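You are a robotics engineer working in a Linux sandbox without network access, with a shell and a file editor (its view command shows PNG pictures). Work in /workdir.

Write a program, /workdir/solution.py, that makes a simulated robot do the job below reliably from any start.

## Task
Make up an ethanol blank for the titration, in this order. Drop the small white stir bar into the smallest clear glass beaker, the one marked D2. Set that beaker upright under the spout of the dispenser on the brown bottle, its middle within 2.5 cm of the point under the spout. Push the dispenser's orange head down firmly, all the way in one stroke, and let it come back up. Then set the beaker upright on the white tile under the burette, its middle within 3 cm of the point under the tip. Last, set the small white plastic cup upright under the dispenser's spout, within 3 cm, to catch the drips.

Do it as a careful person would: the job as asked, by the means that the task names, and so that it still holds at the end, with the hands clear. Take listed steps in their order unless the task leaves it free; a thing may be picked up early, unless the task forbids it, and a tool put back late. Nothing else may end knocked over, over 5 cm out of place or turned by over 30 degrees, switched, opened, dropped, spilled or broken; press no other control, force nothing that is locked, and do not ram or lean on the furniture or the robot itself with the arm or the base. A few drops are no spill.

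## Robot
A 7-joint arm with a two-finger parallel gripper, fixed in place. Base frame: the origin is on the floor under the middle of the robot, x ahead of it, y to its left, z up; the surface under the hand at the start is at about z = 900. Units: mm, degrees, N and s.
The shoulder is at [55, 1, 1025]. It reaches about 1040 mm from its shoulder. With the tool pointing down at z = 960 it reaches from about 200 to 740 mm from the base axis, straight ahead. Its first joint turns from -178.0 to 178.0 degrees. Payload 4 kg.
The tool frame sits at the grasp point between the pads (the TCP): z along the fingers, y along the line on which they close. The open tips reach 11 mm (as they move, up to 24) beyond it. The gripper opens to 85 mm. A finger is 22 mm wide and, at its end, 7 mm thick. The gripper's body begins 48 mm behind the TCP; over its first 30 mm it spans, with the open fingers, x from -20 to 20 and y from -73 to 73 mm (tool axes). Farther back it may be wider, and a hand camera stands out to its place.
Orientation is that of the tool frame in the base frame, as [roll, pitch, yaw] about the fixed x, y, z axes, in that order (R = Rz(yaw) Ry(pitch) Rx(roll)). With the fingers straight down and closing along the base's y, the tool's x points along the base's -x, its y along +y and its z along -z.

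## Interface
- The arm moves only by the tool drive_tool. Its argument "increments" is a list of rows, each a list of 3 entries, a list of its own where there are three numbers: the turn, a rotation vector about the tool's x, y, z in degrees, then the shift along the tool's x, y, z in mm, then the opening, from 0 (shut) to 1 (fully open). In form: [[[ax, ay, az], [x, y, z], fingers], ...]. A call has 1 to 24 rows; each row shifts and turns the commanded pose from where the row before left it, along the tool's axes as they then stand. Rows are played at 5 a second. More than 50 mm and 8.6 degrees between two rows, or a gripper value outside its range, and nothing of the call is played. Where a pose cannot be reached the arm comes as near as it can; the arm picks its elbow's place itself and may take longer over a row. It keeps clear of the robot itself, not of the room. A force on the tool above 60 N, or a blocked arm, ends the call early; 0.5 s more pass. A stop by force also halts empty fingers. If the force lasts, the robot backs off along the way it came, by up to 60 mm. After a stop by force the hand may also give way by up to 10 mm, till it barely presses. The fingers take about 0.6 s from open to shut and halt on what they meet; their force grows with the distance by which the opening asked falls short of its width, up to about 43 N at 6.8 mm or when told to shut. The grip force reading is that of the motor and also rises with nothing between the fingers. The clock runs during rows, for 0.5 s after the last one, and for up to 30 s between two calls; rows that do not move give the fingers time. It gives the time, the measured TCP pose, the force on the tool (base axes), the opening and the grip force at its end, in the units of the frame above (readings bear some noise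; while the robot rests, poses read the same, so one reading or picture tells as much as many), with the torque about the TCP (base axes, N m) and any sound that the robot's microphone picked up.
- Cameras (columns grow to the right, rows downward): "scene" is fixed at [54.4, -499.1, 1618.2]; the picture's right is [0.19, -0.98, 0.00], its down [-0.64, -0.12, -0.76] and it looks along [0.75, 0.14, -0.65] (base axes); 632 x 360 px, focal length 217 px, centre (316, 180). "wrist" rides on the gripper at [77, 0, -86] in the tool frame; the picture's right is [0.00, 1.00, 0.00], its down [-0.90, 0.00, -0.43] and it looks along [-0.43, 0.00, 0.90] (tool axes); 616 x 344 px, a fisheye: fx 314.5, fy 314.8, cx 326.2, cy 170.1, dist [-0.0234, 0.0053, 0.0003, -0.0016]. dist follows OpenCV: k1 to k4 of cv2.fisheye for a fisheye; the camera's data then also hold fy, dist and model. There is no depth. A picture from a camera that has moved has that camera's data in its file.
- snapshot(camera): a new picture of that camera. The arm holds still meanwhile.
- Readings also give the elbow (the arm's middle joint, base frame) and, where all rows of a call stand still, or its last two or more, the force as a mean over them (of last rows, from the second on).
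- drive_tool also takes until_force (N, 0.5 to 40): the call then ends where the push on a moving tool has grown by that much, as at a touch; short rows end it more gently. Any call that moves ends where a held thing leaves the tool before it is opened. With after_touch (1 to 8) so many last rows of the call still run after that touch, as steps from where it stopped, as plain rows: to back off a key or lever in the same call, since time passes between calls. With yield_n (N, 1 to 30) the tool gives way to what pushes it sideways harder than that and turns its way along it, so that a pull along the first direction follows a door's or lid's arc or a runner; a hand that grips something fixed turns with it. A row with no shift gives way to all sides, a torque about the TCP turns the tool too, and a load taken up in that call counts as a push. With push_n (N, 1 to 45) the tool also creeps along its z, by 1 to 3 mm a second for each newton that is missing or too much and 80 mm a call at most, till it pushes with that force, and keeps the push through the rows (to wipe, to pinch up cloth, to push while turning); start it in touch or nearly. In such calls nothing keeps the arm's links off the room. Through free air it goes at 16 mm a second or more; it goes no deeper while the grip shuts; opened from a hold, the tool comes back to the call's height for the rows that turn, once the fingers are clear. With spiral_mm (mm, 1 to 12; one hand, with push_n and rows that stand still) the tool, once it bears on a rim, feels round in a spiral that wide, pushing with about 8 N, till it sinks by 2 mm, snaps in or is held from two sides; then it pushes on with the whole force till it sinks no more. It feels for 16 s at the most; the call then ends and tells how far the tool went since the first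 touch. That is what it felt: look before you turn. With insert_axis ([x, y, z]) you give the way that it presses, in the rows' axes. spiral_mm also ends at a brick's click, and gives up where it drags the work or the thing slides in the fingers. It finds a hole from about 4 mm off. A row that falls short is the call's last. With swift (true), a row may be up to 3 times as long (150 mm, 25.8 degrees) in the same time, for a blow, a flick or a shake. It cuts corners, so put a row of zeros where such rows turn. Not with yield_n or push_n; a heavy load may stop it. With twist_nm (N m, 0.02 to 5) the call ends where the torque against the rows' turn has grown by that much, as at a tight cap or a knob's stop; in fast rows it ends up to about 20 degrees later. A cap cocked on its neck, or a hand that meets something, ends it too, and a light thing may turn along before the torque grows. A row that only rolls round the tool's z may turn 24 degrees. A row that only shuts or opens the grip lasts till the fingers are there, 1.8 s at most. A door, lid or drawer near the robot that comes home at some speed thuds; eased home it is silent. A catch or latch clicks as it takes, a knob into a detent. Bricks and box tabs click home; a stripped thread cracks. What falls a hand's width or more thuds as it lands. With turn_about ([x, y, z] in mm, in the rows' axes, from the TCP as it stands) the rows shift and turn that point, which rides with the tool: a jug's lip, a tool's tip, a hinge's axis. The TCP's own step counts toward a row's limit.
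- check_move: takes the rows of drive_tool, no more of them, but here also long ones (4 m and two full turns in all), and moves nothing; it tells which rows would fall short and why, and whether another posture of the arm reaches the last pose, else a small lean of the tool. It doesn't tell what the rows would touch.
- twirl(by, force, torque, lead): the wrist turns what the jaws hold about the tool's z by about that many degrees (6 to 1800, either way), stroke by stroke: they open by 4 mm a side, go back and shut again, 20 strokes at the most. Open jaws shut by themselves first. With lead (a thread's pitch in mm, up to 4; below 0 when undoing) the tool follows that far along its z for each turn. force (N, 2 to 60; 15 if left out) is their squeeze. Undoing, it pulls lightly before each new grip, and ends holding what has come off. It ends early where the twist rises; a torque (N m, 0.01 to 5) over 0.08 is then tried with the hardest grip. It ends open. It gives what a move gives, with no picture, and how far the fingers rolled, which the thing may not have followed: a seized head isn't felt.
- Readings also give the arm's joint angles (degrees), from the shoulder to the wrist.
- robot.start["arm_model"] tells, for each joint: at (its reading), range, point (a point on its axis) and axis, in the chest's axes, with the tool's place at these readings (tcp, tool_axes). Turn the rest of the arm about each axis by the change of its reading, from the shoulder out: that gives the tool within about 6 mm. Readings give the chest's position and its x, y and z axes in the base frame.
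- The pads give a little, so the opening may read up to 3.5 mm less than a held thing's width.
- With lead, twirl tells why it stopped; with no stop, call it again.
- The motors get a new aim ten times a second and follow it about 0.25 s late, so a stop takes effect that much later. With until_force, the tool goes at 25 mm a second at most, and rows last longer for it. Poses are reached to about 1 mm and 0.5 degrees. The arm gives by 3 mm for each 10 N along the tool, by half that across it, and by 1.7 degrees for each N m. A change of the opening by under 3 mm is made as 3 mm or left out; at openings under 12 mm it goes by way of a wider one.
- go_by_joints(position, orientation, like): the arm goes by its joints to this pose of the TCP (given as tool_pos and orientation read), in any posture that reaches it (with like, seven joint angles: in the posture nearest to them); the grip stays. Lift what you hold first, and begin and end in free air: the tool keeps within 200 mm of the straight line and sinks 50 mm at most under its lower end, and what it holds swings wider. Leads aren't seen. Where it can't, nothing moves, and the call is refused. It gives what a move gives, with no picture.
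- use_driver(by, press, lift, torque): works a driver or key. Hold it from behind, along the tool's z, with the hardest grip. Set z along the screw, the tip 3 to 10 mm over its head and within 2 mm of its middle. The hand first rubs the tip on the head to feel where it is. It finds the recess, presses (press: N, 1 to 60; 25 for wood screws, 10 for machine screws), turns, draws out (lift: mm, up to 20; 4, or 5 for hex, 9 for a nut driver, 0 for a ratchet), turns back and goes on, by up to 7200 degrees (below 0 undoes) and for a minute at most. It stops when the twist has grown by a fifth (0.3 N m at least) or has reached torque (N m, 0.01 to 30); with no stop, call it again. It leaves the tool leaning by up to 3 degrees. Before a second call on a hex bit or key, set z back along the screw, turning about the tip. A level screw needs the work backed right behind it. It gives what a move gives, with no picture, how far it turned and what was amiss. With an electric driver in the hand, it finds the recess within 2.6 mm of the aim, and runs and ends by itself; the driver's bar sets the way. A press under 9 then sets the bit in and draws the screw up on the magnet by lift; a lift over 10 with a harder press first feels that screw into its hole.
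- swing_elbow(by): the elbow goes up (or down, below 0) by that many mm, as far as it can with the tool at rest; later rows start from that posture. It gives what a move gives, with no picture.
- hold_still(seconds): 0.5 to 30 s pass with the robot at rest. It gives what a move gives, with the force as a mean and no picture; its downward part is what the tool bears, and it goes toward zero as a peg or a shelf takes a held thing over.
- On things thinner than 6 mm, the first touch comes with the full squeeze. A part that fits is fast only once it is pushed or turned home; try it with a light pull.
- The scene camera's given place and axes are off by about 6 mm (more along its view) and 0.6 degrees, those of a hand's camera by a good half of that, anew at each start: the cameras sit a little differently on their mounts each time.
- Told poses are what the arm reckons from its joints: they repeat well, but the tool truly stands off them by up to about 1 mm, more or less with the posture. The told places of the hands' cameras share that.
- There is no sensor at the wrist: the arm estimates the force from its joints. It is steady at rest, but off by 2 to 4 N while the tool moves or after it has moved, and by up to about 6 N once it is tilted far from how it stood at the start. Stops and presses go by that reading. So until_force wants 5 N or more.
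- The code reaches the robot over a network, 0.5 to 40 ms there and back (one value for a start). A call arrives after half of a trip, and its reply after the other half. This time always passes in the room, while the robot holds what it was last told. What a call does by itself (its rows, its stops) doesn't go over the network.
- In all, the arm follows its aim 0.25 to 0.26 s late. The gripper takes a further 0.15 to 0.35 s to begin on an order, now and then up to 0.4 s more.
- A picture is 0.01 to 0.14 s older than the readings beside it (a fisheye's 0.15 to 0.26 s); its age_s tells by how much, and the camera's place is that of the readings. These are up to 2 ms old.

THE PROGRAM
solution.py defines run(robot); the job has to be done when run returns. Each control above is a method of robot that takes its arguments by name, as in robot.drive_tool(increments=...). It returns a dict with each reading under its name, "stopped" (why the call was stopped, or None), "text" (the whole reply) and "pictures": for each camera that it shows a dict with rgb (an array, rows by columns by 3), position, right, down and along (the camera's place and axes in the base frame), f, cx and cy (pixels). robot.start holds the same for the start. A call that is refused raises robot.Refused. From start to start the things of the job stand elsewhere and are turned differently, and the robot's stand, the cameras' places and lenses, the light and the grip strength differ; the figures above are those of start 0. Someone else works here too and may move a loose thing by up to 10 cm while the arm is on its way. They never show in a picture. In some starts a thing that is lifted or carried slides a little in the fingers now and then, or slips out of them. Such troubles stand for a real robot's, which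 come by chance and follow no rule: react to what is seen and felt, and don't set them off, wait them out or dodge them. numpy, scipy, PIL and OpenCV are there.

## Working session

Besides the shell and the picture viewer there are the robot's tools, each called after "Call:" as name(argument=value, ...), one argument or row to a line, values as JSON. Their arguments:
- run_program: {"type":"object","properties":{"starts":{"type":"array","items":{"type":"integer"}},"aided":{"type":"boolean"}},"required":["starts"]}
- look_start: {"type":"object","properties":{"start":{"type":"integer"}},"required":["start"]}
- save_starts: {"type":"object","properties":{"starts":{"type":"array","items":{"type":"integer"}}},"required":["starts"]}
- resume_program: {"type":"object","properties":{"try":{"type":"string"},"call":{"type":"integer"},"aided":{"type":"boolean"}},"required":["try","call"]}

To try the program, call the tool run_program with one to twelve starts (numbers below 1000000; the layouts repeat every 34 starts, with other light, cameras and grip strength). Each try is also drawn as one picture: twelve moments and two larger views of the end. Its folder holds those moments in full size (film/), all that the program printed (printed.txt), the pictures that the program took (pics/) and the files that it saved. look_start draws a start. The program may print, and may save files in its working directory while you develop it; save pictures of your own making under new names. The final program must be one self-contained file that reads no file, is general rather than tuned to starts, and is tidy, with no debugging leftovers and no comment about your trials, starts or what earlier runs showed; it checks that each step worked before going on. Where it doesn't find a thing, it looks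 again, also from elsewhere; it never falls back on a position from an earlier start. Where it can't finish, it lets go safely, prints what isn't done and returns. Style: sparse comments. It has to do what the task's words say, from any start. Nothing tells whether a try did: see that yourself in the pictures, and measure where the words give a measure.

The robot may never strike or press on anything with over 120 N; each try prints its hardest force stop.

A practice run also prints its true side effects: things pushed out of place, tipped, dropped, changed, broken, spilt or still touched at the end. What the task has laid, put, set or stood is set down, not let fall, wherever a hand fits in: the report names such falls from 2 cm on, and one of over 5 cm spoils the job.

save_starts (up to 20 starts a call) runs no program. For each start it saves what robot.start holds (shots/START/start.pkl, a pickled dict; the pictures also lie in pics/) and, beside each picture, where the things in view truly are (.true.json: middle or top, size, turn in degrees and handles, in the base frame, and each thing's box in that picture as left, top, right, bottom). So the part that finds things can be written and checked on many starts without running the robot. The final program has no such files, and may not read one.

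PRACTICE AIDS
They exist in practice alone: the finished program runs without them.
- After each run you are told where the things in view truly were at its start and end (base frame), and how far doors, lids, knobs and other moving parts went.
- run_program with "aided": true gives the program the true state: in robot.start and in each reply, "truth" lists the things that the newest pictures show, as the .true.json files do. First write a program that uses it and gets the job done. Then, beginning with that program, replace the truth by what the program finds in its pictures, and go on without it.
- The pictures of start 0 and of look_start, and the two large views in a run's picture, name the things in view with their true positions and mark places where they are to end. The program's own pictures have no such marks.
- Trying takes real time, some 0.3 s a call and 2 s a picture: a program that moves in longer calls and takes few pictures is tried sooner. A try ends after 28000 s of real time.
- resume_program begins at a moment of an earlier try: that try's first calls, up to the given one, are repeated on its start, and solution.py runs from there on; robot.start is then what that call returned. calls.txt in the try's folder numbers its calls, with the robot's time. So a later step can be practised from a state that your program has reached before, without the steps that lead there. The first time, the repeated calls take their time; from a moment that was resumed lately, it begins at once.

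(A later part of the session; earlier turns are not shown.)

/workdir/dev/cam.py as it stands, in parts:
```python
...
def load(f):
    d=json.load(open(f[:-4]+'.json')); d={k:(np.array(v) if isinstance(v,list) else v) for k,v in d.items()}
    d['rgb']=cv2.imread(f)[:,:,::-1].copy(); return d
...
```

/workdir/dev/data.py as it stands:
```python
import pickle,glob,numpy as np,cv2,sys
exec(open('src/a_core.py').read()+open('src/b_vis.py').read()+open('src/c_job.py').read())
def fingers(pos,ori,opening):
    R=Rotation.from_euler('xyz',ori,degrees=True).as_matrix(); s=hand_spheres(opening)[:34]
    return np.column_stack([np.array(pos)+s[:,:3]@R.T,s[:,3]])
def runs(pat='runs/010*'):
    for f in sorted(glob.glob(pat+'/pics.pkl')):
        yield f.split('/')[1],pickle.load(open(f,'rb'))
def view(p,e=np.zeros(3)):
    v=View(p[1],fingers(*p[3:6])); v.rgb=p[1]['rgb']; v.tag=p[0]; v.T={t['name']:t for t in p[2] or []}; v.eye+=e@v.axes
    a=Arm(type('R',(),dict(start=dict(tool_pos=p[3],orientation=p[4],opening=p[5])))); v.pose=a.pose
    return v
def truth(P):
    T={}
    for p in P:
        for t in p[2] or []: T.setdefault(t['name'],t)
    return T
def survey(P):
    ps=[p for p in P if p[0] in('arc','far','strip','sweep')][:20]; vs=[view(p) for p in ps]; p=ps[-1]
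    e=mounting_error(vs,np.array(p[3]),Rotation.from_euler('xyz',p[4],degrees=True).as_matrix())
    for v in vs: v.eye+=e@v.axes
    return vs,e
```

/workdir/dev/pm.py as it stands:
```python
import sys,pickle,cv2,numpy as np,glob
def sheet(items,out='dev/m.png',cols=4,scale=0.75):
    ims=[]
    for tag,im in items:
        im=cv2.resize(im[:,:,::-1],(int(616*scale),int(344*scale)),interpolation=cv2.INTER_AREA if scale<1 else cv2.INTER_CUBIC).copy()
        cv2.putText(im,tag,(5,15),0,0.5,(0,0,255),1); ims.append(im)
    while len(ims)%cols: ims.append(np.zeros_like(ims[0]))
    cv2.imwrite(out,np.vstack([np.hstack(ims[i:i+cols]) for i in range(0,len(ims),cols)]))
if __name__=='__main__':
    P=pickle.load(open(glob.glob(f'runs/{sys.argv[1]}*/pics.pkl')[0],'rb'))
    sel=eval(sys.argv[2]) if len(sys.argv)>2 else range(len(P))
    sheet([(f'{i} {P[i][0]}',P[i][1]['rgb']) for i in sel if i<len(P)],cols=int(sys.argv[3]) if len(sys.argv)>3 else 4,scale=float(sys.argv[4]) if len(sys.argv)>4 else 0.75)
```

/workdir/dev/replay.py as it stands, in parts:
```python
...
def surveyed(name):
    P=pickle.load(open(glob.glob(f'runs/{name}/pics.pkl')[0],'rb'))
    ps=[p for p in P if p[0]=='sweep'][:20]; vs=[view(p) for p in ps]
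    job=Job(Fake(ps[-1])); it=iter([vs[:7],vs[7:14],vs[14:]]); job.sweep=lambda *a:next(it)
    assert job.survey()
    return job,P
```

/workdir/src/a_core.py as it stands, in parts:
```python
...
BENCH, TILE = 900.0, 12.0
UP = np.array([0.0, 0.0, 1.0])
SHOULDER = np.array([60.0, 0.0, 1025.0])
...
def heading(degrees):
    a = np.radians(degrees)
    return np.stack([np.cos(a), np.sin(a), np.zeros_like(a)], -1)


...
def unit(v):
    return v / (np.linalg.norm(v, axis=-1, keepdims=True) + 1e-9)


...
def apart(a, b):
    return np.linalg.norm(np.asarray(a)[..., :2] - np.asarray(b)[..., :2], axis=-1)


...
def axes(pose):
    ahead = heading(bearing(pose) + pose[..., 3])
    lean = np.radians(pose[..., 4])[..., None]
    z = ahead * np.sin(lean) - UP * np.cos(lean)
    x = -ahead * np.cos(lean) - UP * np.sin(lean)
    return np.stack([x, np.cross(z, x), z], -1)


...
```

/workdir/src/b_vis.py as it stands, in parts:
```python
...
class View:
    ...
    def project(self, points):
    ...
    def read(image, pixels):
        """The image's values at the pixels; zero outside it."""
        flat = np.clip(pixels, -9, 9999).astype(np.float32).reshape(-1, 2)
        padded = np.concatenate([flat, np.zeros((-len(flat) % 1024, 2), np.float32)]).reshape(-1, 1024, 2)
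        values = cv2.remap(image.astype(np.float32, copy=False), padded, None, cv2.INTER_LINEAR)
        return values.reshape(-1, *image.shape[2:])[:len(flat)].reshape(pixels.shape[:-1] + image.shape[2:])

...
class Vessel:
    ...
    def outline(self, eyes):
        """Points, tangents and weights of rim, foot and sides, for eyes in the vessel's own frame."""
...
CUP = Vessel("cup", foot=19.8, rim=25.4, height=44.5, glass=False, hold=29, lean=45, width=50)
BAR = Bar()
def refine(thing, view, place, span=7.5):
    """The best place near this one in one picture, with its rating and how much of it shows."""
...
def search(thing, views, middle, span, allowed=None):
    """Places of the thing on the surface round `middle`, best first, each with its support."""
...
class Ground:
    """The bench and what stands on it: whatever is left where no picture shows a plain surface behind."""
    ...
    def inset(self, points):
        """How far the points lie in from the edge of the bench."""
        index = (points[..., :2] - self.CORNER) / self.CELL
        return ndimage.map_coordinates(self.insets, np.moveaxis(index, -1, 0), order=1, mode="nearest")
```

View /workdir/dev/m.png

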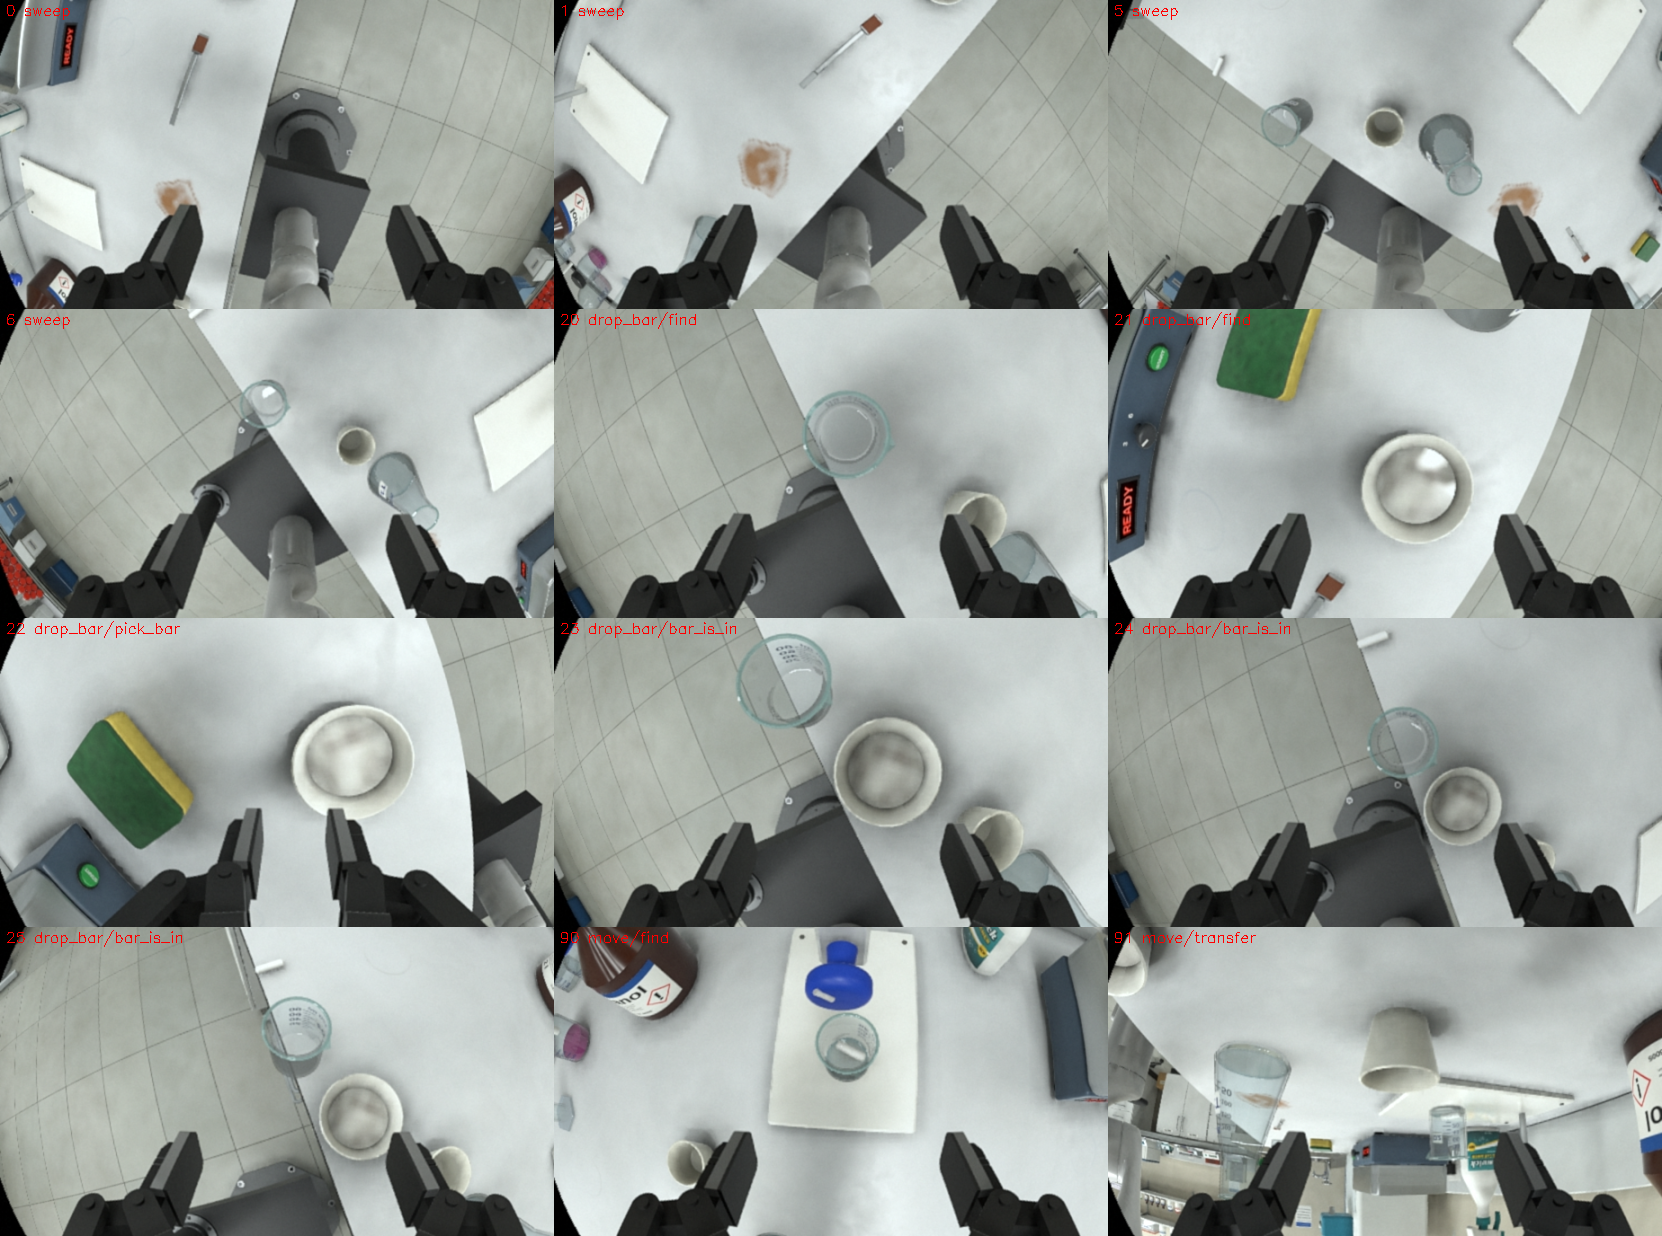

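```bash
cd /workdir && grep -n "pic 8[0-9]\|pic 9[0-4]\|stayed\|find = \|search cup\|plan_move\|~ sample" runs/020_start41/log.txt | cut -c1-210 | tail -52 | head -34; cat > dev/v22.py <<'EOF'
exec(open('dev/data.py').read())
exec(open('dev/pm.py').read().split("if __name__")[0])
def draw(v,V,place,col,im):
    pts,_,w,_=V.outline((v.eye-place[:3])[None]); px=v.project(pts[0]+place[:3])
    for (x,y),k in zip(px,w[0]):
        if k>0: cv2.circle(im,(int(x),int(y)),1,col,-1)
items=[]
for run,idx in (('020_start41',[91,94]),('020_start46',[56])):
    P=pickle.load(open(f'runs/{run}/pics.pkl','rb')); vs,e=survey(P)
    for i in idx:
        v=view(P[i],e); t=[t for t in P[i][2] if t['name']=='sample cup'][0]; place=np.array([*t['centre'][:2],900.,0])
        near,r,c=refine(CUP,v,place); print(run,i,place,near,r,c)
        im=v.rgb.copy(); draw(v,CUP,near,(0,255,0),im)
        for _,o in search(CUP,[v],place[:3],110):
            o,r2,c2=refine(CUP,v,o); print('   ',o,r2,c2); draw(v,CUP,o,(255,0,0),im)
        items+= [(f'{i}',im),('edges',np.dstack([np.linalg.norm(v.edges[1.2],axis=2)*255]*3).astype(np.uint8))]
sheet(items,cols=2,scale=1.2)
EOF
python dev/v22.py
```

```text
669:< find = [431.2, 204.9, 912.0, 0.0] [0.1s]
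676:< find = [567.6, 27.2, 912.0, 0.0] [0.1s]
678:< < plan_move = ([430.5, 206.9, 943.1, 260.8, 45.0], arr) [0.1s]
684:< < < search cup = ((-0.12, [414.7, 232.7, 912.0, 0.0]), (-0.12, [334.5, 242.4, 912.0, 0.0]), (-0.12, [469.9, 227.9, 912.0, 0.0]), (-0.12, [425.9, 214.7, 912.0, 0.0])) [0.0s]
685:< < stayed cup = None [0.0s]
691:< < search cup = ((0.29, [432.7, 204.2, 900.0, 0.0]), (-0.11, [438.0, 202.6, 900.0, 0.0]), (-0.12, [435.2, 198.1, 900.0, 0.0]), (-0.12, [430.9, 211.7, 900.0, 0.0])) [0.0s]
692:< < search cup = ((0.33, [431.2, 204.9, 912.0, 0.0]), (-0.09, [438.0, 205.6, 912.0, 0.0]), (-0.11, [432.9, 198.1, 912.0, 0.0]), (-0.12, [432.4, 211.7, 912.0, 0.0])) [0.0s]
693:< find = [431.2, 204.9, 912.0, 0.0] [0.1s]
700:< find = [567.6, 27.9, 912.0, 0.0] [0.1s]
702:< < plan_move = ([430.5, 206.9, 943.1, 260.8, 45.0], arr) [0.1s]
708:< < < search cup = ((-0.12, [424.9, 215.7, 912.0, 0.0]), (-0.12, [344.7, 240.9, 912.0, 0.0]), (-0.12, [422.9, 236.2, 912.0, 0.0]), (-0.12, [422.9, 235.7, 912.0, 0.0])) [0.0s]
709:< < stayed cup = None [0.0s]
715:< < search cup = ((0.23, [432.9, 204.2, 900.0, 0.0]), (-0.10, [431.4, 198.1, 900.0, 0.0]), (-0.10, [438.0, 204.1, 900.0, 0.0]), (-0.12, [424.4, 203.9, 900.0, 0.0])) [0.0s]
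716:< < search cup = ((0.35, [431.9, 204.9, 912.0, 0.0]), (-0.05, [438.0, 203.4, 912.0, 0.0]), (-0.12, [435.9, 198.1, 912.0, 0.0]), (-0.12, [433.5, 211.7, 912.0, 0.0])) [0.0s]
717:< find = [431.9, 204.9, 912.0, 0.0] [0.1s]
724:< find = [566.9, 27.9, 912.0, 0.0] [0.1s]
726:< < plan_move = ([431.2, 206.9, 943.1, 260.9, 45.0], arr) [0.0s]
732:< < < search cup = ((-0.12, [422.9, 240.1, 912.0, 0.0]), (-0.12, [425.6, 215.7, 912.0, 0.0]), (-0.12, [346.9, 239.4, 912.0, 0.0]), (-0.12, [422.9, 235.6, 912.0, 0.0])) [0.0s]
733:< < stayed cup = None [0.0s]
739:< < search cup = ((0.29, [432.6, 204.2, 900.0, 0.0]), (-0.06, [425.1, 205.6, 900.0, 0.0]), (-0.10, [433.2, 198.1, 900.0, 0.0]), (-0.10, [438.7, 203.4, 900.0, 0.0])) [0.0s]
740:< < search cup = ((0.37, [431.2, 204.9, 912.0, 0.0]), (-0.08, [438.7, 203.4, 912.0, 0.0]), (-0.12, [431.9, 197.4, 912.0, 0.0]), (-0.12, [424.4, 205.4, 912.0, 0.0])) [0.0s]
741:< find = [431.2, 204.9, 912.0, 0.0] [0.1s]
748:< find = [566.9, 27.9, 912.0, 0.0] [0.1s]
750:< < plan_move = ([430.5, 206.9, 943.1, 260.8, 45.0], arr) [0.0s]
756:< < < search cup = ((-0.12, [347.2, 240.9, 912.0, 0.0]), (-0.12, [425.9, 214.7, 912.0, 0.0]), (-0.12, [423.0, 234.9, 912.0, 0.0]), (-0.12, [414.7, 233.4, 912.0, 0.0])) [0.0s]
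757:< < stayed cup = None [0.0s]
763:< < search cup = ((0.26, [432.0, 204.2, 900.0, 0.0]), (-0.09, [424.4, 203.4, 900.0, 0.0]), (-0.09, [431.7, 198.1, 900.0, 0.0]), (-0.12, [438.7, 201.9, 900.0, 0.0])) [0.0s]
764:< < search cup = ((0.38, [431.2, 204.9, 912.0, 0.0]), (-0.07, [438.0, 202.7, 912.0, 0.0]), (-0.09, [434.4, 198.1, 912.0, 0.0]), (-0.12, [431.7, 211.7, 912.0, 0.0])) [0.0s]
765:< find = [431.2, 204.9, 912.0, 0.0] [0.2s]
772:< find = [569.1, 27.9, 912.0, 0.0] [0.2s]
774:< < plan_move = ([430.5, 206.9, 943.1, 260.8, 45.0], arr) [0.1s]
794:< < search cup = ((0.28, [432.2, 204.9, 900.0, 0.0]), (-0.03, [438.7, 204.1, 900.0, 0.0]), (-0.09, [424.4, 205.4, 900.0, 0.0]), (-0.12, [437.9, 195.9, 900.0, 0.0])) [0.0s]
795:< < search cup = ((0.37, [431.2, 204.9, 912.0, 0.0]), (-0.04, [435.7, 198.1, 912.0, 0.0]), (-0.11, [440.2, 206.4, 912.0, 0.0]), (-0.12, [432.0, 211.7, 912.0, 0.0])) [0.0s]
796:< find = [431.2, 204.9, 912.0, 0.0] [0.2s]
020_start41 91 [430. 204. 900.   0.] [429.  206.7 900.    0. ] 0.681460407892326 1.0000000000000004
    [429.  206.7 900.    0. ] 0.681460407892326 1.0000000000000004
    [428.7 206.8 900.    0. ] 0.6765120040278741 1.0000000000000002
    [333.2 203.7 900.    0. ] 0.2894047309221445 0.9999999999999998
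    [490.  186.5 900.    0. ] 0.16441650071955538 1.0000000000000002
020_start41 94 [430. 204. 900.   0.] [429. 206. 900.   0.] 0.6991962641354901 1.0
    [429. 206. 900.   0.] 0.6991962641354901 1.0
    [332.5 205.5 900.    0. ] 0.2898014419866019 1.0
    [429.  205.8 900.    0. ] 0.6942797325648602 1.0
    [489.3 187.4 900.    0. ] 0.168897072129123 1.0
020_start46 56 [ 133. -523.  900.    0.] [ 134. -522.  900.    0.] 0.6954303643006815 1.0
    [ 134. -522.  900.    0.] 0.6954303643006815 1.0
    [ 134.5 -521.7  900.     0. ] 0.7000124484506242 1.0000000000000002
    [ 134.1 -521.9  900.     0. ] 0.696452698153485 1.0000000000000002
    [ 134.8 -521.7  900.     0. ] 0.6963986197487093 0.9999999999999998
```

View /workdir/dev/m.png

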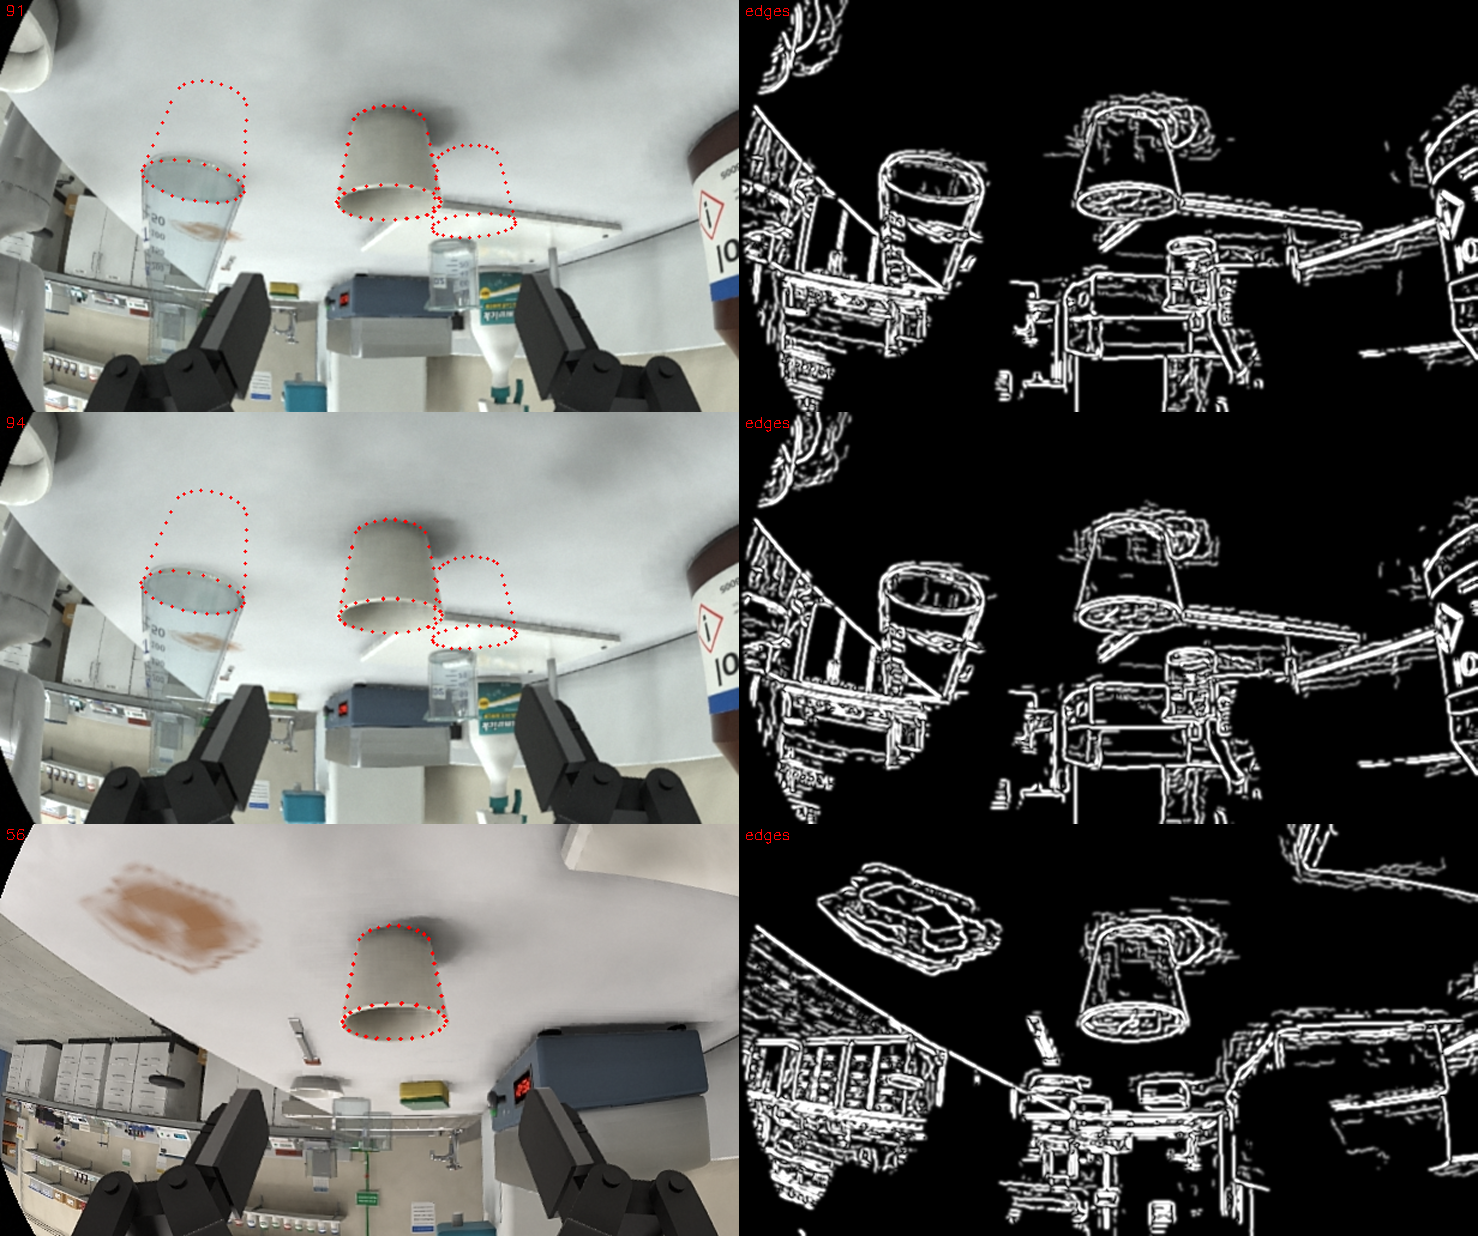

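```bash
cd /workdir && python - <<'EOF'
import json,glob
f=sorted(glob.glob('shots/*/pics/*scene.true.json')+glob.glob('shots/*/*scene*.true.json'))[0]
d=json.load(open(f)); d=d if isinstance(d,list) else d.get('things',d)
for t in d:
    if 'tile' in t['name'] or 'stand' in t['name'] or 'stir' in t['name']: print(t)
EOF
cat > dev/v23.py <<'EOF'
# collects bar candidates (true and false) from close looks
exec(open('dev/data.py').read())
from multiprocessing import Pool
def work(f):
    name=f.split('/')[1]; P=pickle.load(open(f,'rb')); vs,e=survey(P); out=[]; T={}
    for i,p in enumerate(P):
        for t in p[2] or []: T[t['name']]=t
        if not (p[0].endswith('find') or p[0].endswith('pick_bar') or p[0].endswith('bar_is_in')): continue
        v=view(p,e); mid=v.eye+v.axes[2]*(v.eye[2]-900)/-v.axes[2][2]; mid[2]=900
        bar=np.array(T['stir bar']['centre']) if 'stir bar' in T else np.array([9e3,0,0])
        for s,pl in search(BAR,[v],mid.astype(float),210):
            true=apart(pl,bar)<8 and bar[2]<906
            if s>0.02 and (true or apart(pl,bar)>30): out.append((name,i,true,s,pl,e))
    return out
if __name__=='__main__':
    fs=sorted(sum([glob.glob(f'runs/{a}*/pics.pkl') for a in('013','017','018','019','020')],[]))
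    with Pool(2) as p: R=sum(p.map(work,fs),[])
    pickle.dump(R,open('dev/barcands.pkl','wb'))
    print(sum(r[2] for r in R),len(R)); print(np.sort([r[3] for r in R if r[2]])[:25].round(2)); print(np.sort([r[3] for r in R if not r[2]])[-25:].round(2))
EOF
time python dev/v23.py
```

```text
{'name': 'stir bar', 'centre': [337.0, -199.0, 905.0], 'size': [35.0, 10.0, 10.0], 'yaw': -120.0, 'tilt': 0, 'foot_top_z': [900.0, 910.0], 'box': [238, 274, 246, 283]}
{'name': 'burette tile', 'top': [354.0, -523.0, 912.0], 'size': [100.0, 100.0], 'yaw': -135.0}
154 3872
[0.04 0.05 0.12 0.14 0.16 0.18 0.22 0.24 0.26 0.26 0.27 0.29 0.3  0.31
 0.32 0.32 0.32 0.32 0.33 0.33 0.34 0.34 0.34 0.35 0.35]
[0.3  0.3  0.3  0.3  0.3  0.3  0.3  0.3  0.3  0.3  0.3  0.31 0.31 0.31
 0.31 0.31 0.31 0.31 0.31 0.31 0.31 0.31 0.32 0.33 0.33]
real	1m42.293s
user	3m12.120s
sys	0m3.535s
```

```bash
cd /workdir && cat > dev/v24.py <<'EOF'
# rectified patches of the candidates
exec(open('dev/data.py').read())
R=pickle.load(open('dev/barcands.pkl','rb')); out=[]; cur=None
a,b=np.meshgrid(np.arange(-40,40.1,1),np.arange(-25,25.1,1))
for name,i,true,s,pl,e in R:
    if not true and s<0.15: continue
    if cur is None or cur[0]!=name: cur=(name,pickle.load(open(f'runs/{name}/pics.pkl','rb'))); vi=None
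    if vi!=i: v=view(cur[1][i],e); vi=i
    c=pl[:3]+5*UP; al=heading(pl[3]); ac=unit(np.cross(al,v.eye-c)); pts=c+a[...,None]*al+b[...,None]*ac; px=v.project(pts)
    out.append(dict(name=name,i=i,tag=v.tag,true=true,s=s,pl=pl,e=e,rgb=v.read(v.rgb,px).astype(np.uint8),light=v.read(v.light,px),dist=np.linalg.norm(v.eye-c)))
pickle.dump(out,open('dev/patches.pkl','wb'))
def grid(L,cols=14):
    ims=[]
    for o in L:
        im=cv2.resize(o['rgb'][:,:,::-1],None,fx=1.5,fy=1.5).copy(); cv2.putText(im,'%.2f'%o['s'],(2,11),0,0.4,(0,0,255),1); ims.append(im)
    while len(ims)%cols: ims.append(ims[0]*0)
    return np.vstack([np.hstack(ims[k:k+cols]) for k in range(0,len(ims),cols)])
T=sorted([o for o in out if o['true']],key=lambda o:o['s']); F=sorted([o for o in out if not o['true']],key=lambda o:-o['s'])
cv2.imwrite('dev/m.png',np.vstack([grid(T[:56]),grid(F[:70])])); print(len(T),len(F))
EOF
python dev/v24.py
```

```text
154 1275
```

View /workdir/dev/m.png

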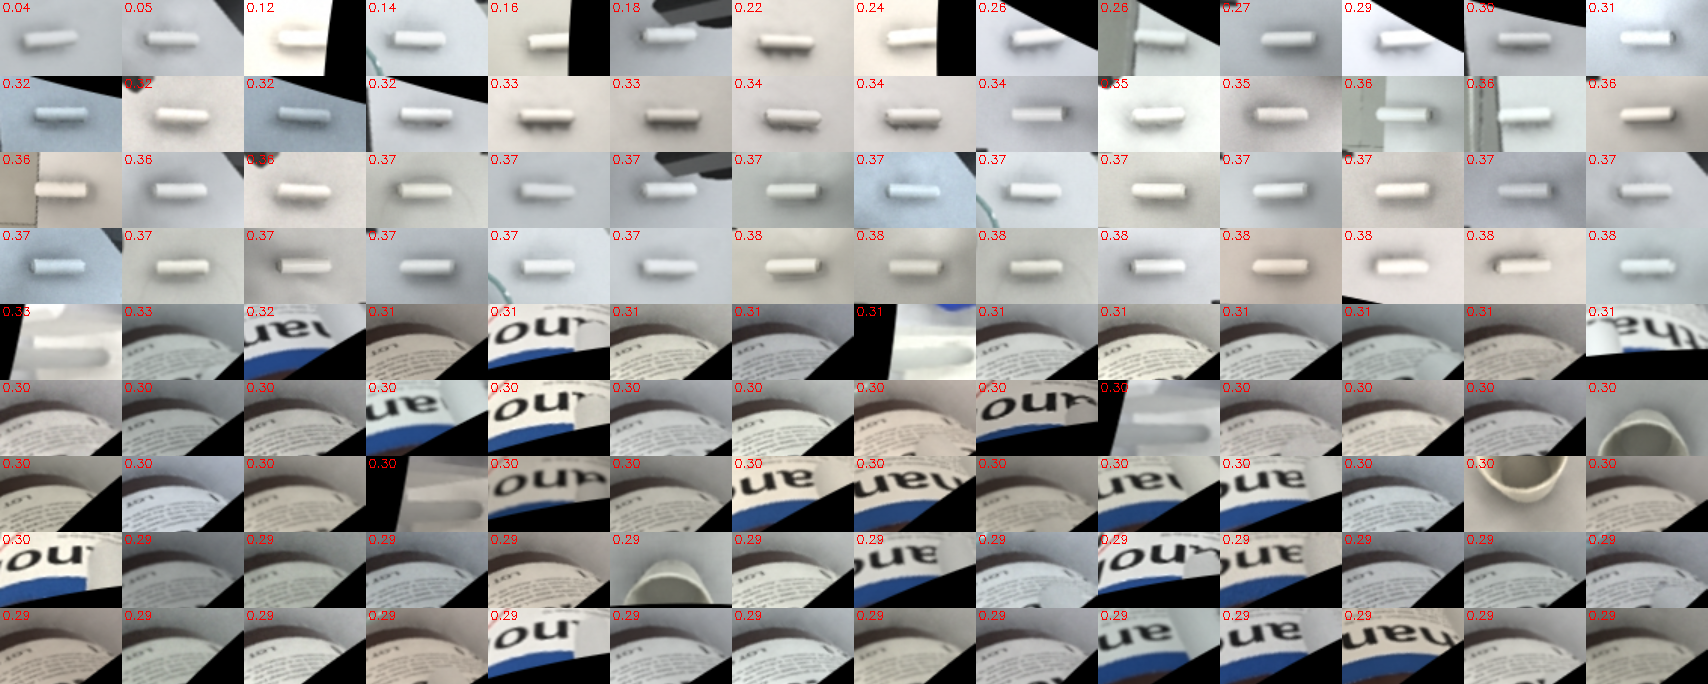

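```bash
cd /workdir && cat > dev/v25.py <<'EOF'
import pickle,numpy as np
from scipy.ndimage import map_coordinates as mc
O=pickle.load(open('dev/patches.pkl','rb'))
def at(L,ls,ws):
    a,b=np.meshgrid(ls,ws); return mc(L,[b+25,a+40],order=1)
F={}
for o in O:
    L=o['light']; st=np.linspace(-13,13,5)
    core=at(L,st,[0.])[0]; c=core.mean()
    sides=at(L,st,[-8.,8]); ends=at(L,[-21.,21],[-7,-3.5,0,3.5,7]); ends2=at(L,[-22.5,22.5],[-7,-3.5,0,3.5,7])
    ring=np.concatenate([sides.ravel(),ends2.ravel()])
    ang=np.radians(np.arange(0,360,22.5)); outer=mc(L,[25+18*np.sin(ang),40+31*np.cos(ang)],order=1)
    step=(at(L,[-14.5,14.5],[0.])[0]-at(L,[-20.5,20.5],[0.])[0])
    d=c-ring
    f=dict(mindrop=d.min(),meddrop=np.median(d),ratio=d.min()/max(np.median(d),.02),endmin=(core[[0,-1]]-ends2.max(0)).min(),
      endratio=(core[[0,-1]]-ends2.max(0)).min()/max(np.median(d),.02),step=step.min(),stepratio=step.min()/max(np.median(d),.02),
      outmad=-np.percentile(np.abs(outer-np.median(outer)),60),ptp=-np.ptp(core),c=c,over=c-np.percentile(outer,85),medout=np.median(outer))
    for k,v in f.items(): F.setdefault(k,[]).append(v)
T=np.array([o['true'] for o in O]); S=np.array([o['s'] for o in O]); good=T&(S>0.25)
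for k,v in F.items():
    v=np.array(v); F[k]=v; th=np.percentile(v[good],2)
    print('%-10s true pct 0/2/10/50'%k,np.percentile(v[good],[0,2,10,50]).round(3),'false 50/90/99/100',np.percentile(v[~T],[50,90,99,100]).round(3),'pass',(v[~T]>th).sum())
dish=[k for k,o in enumerate(O) if o['name']=='020_start41' and not o['true'] and o['i']<30]
for k in F: print(k,np.sort(F[k][dish])[-5:].round(2))
EOF
python dev/v25.py
```

```text
mindrop    true pct 0/2/10/50 [0.025 0.037 0.07  0.119] false 50/90/99/100 [-0.024  0.014  0.072  0.197] pass 51
meddrop    true pct 0/2/10/50 [0.092 0.11  0.16  0.269] false 50/90/99/100 [0.163 0.361 0.793 0.84 ] pass 960
ratio      true pct 0/2/10/50 [0.112 0.201 0.313 0.491] false 50/90/99/100 [-0.149  0.095  0.541  0.713] pass 64
endmin     true pct 0/2/10/50 [0.011 0.037 0.075 0.136] false 50/90/99/100 [-0.017  0.015  0.066  0.386] pass 59
endratio   true pct 0/2/10/50 [0.088 0.238 0.358 0.535] false 50/90/99/100 [-0.103  0.102  0.462  1.047] pass 55
step       true pct 0/2/10/50 [-0.044  0.051  0.102  0.194] false 50/90/99/100 [0.035 0.156 0.309 0.6  ] pass 462
stepratio  true pct 0/2/10/50 [-0.35   0.386  0.54   0.758] false 50/90/99/100 [0.242 0.868 1.589 2.813] pass 423
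outmad     true pct 0/2/10/50 [-0.154 -0.101 -0.073 -0.04 ] false 50/90/99/100 [-0.12  -0.053 -0.026 -0.014] pass 504
ptp        true pct 0/2/10/50 [-0.142 -0.108 -0.068 -0.031] false 50/90/99/100 [-0.048 -0.015 -0.006 -0.001] pass 1100
c          true pct 0/2/10/50 [0.085 0.108 0.151 0.234] false 50/90/99/100 [0.085 0.171 0.227 0.266] pass 433
over       true pct 0/2/10/50 [0.015 0.023 0.056 0.104] false 50/90/99/100 [0.027 0.095 0.17  0.226] pass 683
medout     true pct 0/2/10/50 [-0.101 -0.053 -0.021  0.071] false 50/90/99/100 [-0.085  0.03   0.133  0.189] pass 536
mindrop [0.01 0.01 0.02 0.02 0.03]
meddrop [0.32 0.33 0.37 0.4  0.45]
ratio [0.04 0.05 0.06 0.12 0.18]
endmin [0.02 0.03 0.03 0.08 0.16]
endratio [0.09 0.19 0.21 0.42 0.92]
step [0.15 0.16 0.2  0.24 0.6 ]
stepratio [0.87 1.05 1.09 1.5  1.56]
outmad [-0.05 -0.05 -0.04 -0.04 -0.02]
ptp [-0.05 -0.04 -0.04 -0.03 -0.02]
c [0.19 0.2  0.21 0.23 0.24]
over [0.16 0.16 0.17 0.18 0.19]
medout [0.05 0.06 0.08 0.09 0.09]
```

```bash
cd /workdir && for f in runs/0{18,19,20}*/log.txt; do grep -B6 "pick_bar = True" $f | grep "^  #" | tail -3 | head -2 | sed -E 's/.*\[[-0-9.]+, [-0-9.]+, ([0-9.]+)\] open ([0-9.]+).*/\1:\2/' | tr '\n' ' '; done; echo; grep -B22 "pick_bar = True" runs/020_start41/log.txt | grep "^  #" | cut -c1-170 | head -4
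cat > dev/v26.py <<'EOF'
# bar score on surveys, close looks, and in the beaker
exec(open('dev/data.py').read())
from multiprocessing import Pool
def work(f):
    name=f.split('/')[1]; P=pickle.load(open(f,'rb')); vs,e=survey(P); T=truth(P); out=[]
    bar=np.array(T['stir bar']['centre'])
    if 'survey' in sys.argv:
        g=Ground(vs); head=np.array(T['dispenser piston']['centre'])
        fo=search(BAR,vs[:14],np.append(SHOULDER[:2],BENCH),740,lambda c:(g.inset(c)>-12)&(apart(c,head)>85))
        out.append(('survey',name,max([s for s,p in fo if apart(p,bar)<10],default=-1),max([(s,*p[:2].round()) for s,p in fo if apart(p,bar)>30],default=(-1,))))
    T={}
    for i,p in enumerate(P):
        for t in p[2] or []:
            if t['name']!='beaker' or t['size'][2]<80: T[t['name']]=t
        if not (p[0].endswith('find') or p[0].endswith('pick_bar') or p[0].endswith('bar_is_in')): continue
        v=view(p,e); mid=v.eye+v.axes[2]*(v.eye[2]-900)/-v.axes[2][2]; mid[2]=900
        bar=np.array(T['stir bar']['centre']); bk=np.array(T['beaker']['centre'],float); bk[2]-=32
        if apart(mid,bk)<60:
            s=max([s for s,_ in search(BAR,[v],bk,9)],default=-1); out.append(('in' if apart(bar,bk)<25 else 'empty',name,i,s,p[0],T['stir bar']['tilt']))
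        if i<36 or 'all' in sys.argv:
            fo=search(BAR,[v],mid.astype(float),205)
            if apart(mid,bar)<90 and bar[2]<906: out.append(('true',name,i,max([s for s,q in fo if apart(q,bar)<8],default=-1)))
            out+=[('false',name,i,s,q[:2].round()) for s,q in fo if apart(q,bar)>30]
    return out
if __name__=='__main__':
    fs=sorted(sum([glob.glob(f'runs/{a}*/pics.pkl') for a in sys.argv[1].split(',')],[]))
    with Pool(2) as p: R=sum(p.map(work,fs),[])
    g=lambda k:[r for r in R if r[0]==k]
    for r in sorted(g('survey'),key=lambda r:r[2]-r[3][0])[:6]: print(r[1],'%.2f'%r[2],np.round(r[3],2))
    for k,sg,n in (('true',1,8),('false',-1,10),('in',1,14),('empty',-1,6)):
        L=sorted(g(k),key=lambda r:sg*r[3]); print(k,len(L),'median %.2f'%np.median([r[3] for r in L]),[(r[1][4:],r[2],round(float(r[3]),2)) for r in L[:n]])
    print('first look in',sorted(round(float(r[3]),2) for r in g('in') if r[4].endswith('bar_is_in'))[:12])
EOF
time python dev/v26.py 017,018,019,020 survey
```

```text
925.5:30.1 925.7:9.6 925.7:32.5 925.8:9.4 925.7:30.4 925.7:9.6 926.0:30.4 925.7:9.6 925.8:30.0 926.0:9.6 926.4:30.4 926.5:9.7 926.2:30.4 926.3:9.7 925.6:30.4 925.7:9.6 925.9:30.4 926.3:9.4 925.5:31.6 925.6:9.6 925.1:30.5 925.1:9.5 926.3:31.9 926.2:9.5 925.7:29.6 925.6:9.8 925.3:30.4 925.3:9.6 925.4:30.0 925.3:9.6 925.2:30.4 926.5:9.7 926.0:30.4 925.9:9.5 926.1:30.3 926.1:9.5 925.3:30.1 925.4:9.6 926.0:30.4 926.0:9.6 925.1:37.2 925.2:9.6 924.9:30.0 925.9:9.6 925.9:30.4 925.9:9.7 925.7:29.9 925.8:9.5 925.7:31.7 925.7:9.5 925.7:30.5 925.8:9.5 925.2:30.4 926.2:9.6 925.2:30.0 925.2:9.6 925.0:29.5 926.1:9.7 
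  #78 drive_tool t=96.4 [307.3, -485.7, 939.4] open 30.1 0.2 F [-2.3, 0.0, 0.9] q [-46, 39, 32, 75, -20, 72, -38]  
  #79 drive_tool t=97.8 [307.4, -486.8, 927.5] open 30.1 0.8 F [-3.8, 1.5, 6.0] q [-46, 40, 32, 76, -21, 70, -37]  
  #80 drive_tool t=98.9 [307.8, -487.3, 929.6] open 11.2 36.2 F [-1.8, 1.1, 6.0] q [-46, 40, 32, 76, -20, 70, -38]  [('mean force', [-2.98, 1.05, 6.26])]
  #81 drive_tool t=100.8 [305.3, -485.9, 1021.8] open 5.6 34.2 F [0.0, -1.0, -1.2] q [-47, 35, 33, 66, -19, 84, -40]  
020_start41 1.88 [   1.9  299.  -514. ]
017_start7 1.86 [   1.77  295.   -518.  ]
020_start45 0.80 [1.50e-01 5.09e+02 5.79e+02]
017_start11 1.57 [3.70e-01 5.03e+02 5.88e+02]
019_start30 2.30 [   1.07  254.   -611.  ]
019_start32 2.36 [   0.76  311.   -581.  ]
true 83 median 0.40 [('start27', 24, 0.31), ('start24', 24, 0.35), ('start12', 23, 0.36), ('start7', 21, 0.36), ('start13', 24, 0.36), ('start1', 24, 0.37), ('start3', 22, 0.37), ('start47', 23, 0.37)]
false 2493 median -0.01 [('start20', 20, 0.3), ('start17', 26, 0.3), ('start20', 21, 0.29), ('start14', 35, 0.29), ('start20', 27, 0.29), ('start40', 24, 0.28), ('start42', 27, 0.28), ('start24', 35, 0.28), ('start9', 35, 0.28), ('start8', 27, 0.28)]
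in 260 median 0.36 [('start47', 28, -1.0), ('start47', 26, -0.12), ('start47', 40, -0.12), ('start12', 53, -0.11), ('start12', 46, -0.1), ('start47', 59, -0.08), ('start12', 48, -0.06), ('start32', 45, -0.05), ('start47', 49, -0.05), ('start47', 37, -0.02), ('start12', 72, -0.02), ('start12', 60, -0.01), ('start47', 27, 0.04), ('start16', 35, 0.06)]
empty 78 median -1.00 [('start31', 24, 0.01), ('start41', 25, -0.03), ('start30', 20, -0.04), ('start30', 22, -0.04), ('start41', 24, -0.09), ('start1', 20, -1.0)]
first look in [-0.12, 0.04, 0.18, 0.23, 0.24, 0.29, 0.32, 0.32, 0.36, 0.36, 0.38, 0.38]
real	3m28.519s
user	6m49.631s
sys	0m1.331s
```

```bash
cd /workdir && cat > dev/crop.py <<'EOF'
exec(open('dev/data.py').read())
ims=[]
for a in sys.argv[1:]:
    run,idx=a.split(':'); P=pickle.load(open(f'runs/{run}/pics.pkl','rb'))
    for i in map(int,idx.split(',')):
        v=view(P[i]); t=[t for t in P[i][2] if t['name']=='beaker' and t['size'][2]<80][0]; x,y=v.project(np.array(t['centre'])).astype(int)
        im=cv2.getRectSubPix(v.rgb,(130,130),(float(x),float(y))); im=cv2.resize(im[:,:,::-1],None,fx=2,fy=2,interpolation=cv2.INTER_CUBIC).copy()
        cv2.putText(im,f'{run[4:]} {i}',(2,14),0,0.5,(0,0,255),1); ims.append(im)
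while len(ims)%6: ims.append(ims[0]*0)
cv2.imwrite('dev/m.png',np.vstack([np.hstack(ims[k:k+6]) for k in range(0,len(ims),6)]))
EOF
python dev/crop.py 020_start47:26,27,28,37,40,49 018_start12:25,46,48 019_start33:25 019_start32:45 019_start31:24 020_start41:24,25,20 019_start30:20,22 017_start11:25; grep -A14 "> lower_bar" runs/020_start47/log.txt | cut -c1-150 | tail -8; grep "~ stir" runs/020_start47/log.txt | sed -n 4,14p
```

```text
  #89 drive_tool t=105.0 [417.3, -8.6, 1003.9] open 9.5 29.7 F [-0.4, -1.2, -0.5] q [20, 10, 25, 105, -4, 66, -35]  
     ~ stir bar [419.0, -10.0, 983.0] tilt 1 yaw -42.0 rel [  2.  -1. -21.]
  #90 drive_tool t=107.1 [417.4, -8.6, 982.6] open 9.5 30.1 F [-0.6, -1.5, 0.5] q [19, 11, 25, 108, -5, 63, -34]  
     ~ stir bar [419.0, -10.0, 962.0] tilt 2 yaw -41.0 rel [  2.  -1. -21.]
< lower_bar = True [0.1s]
  #91 drive_tool t=108.5 [417.4, -8.6, 982.6] open 15.7 0.1 F [-0.5, -1.5, 0.6] q [19, 11, 25, 108, -5, 63, -34]  [('mean force', [-0.6, -1.49, 0.61])
     ~ stir bar [418.0, -9.0, 921.0] tilt 90 yaw 123.0 rel [  1.  -0. -62.]
  #92 drive_tool t=110.2 [417.4, -8.0, 1049.8] open 15.7 0.0 F [-0.7, -1.0, 0.2] q [20, 7, 25, 99, -3, 75, -36]  
     ~ stir bar [419.0, -10.0, 1016.0] tilt 2 yaw -42.0 rel [  1.  -1. -20.]
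     ~ stir bar [419.0, -10.0, 1016.0] tilt 1 yaw -42.0 rel [  1.  -1. -21.]
     ~ stir bar [419.0, -10.0, 983.0] tilt 1 yaw -42.0 rel [  2.  -1. -21.]
     ~ stir bar [419.0, -10.0, 962.0] tilt 2 yaw -41.0 rel [  2.  -1. -21.]
     ~ stir bar [418.0, -9.0, 921.0] tilt 90 yaw 123.0 rel [  1.  -0. -62.]
     ~ stir bar [417.0, -10.0, 921.0] tilt 90 yaw 62.0 rel [  2.  -2. -26.]
     ~ stir bar [419.0, -9.0, 948.0] tilt 90 yaw -22.0 rel [  3.  -2. -24.]
     ~ stir bar [419.0, -9.0, 947.0] tilt 90 yaw -25.0 rel [  3.  -1. -25.]
     ~ stir bar [439.0, -65.0, 947.0] tilt 90 yaw 26.0 rel [  2.  -2. -25.]
     ~ stir bar [458.0, -122.0, 947.0] tilt 90 yaw -22.0 rel [  2.  -3. -25.]
     ~ stir bar [458.0, -121.0, 947.0] tilt 90 yaw -22.0 rel [  2.  -2. -25.]
```

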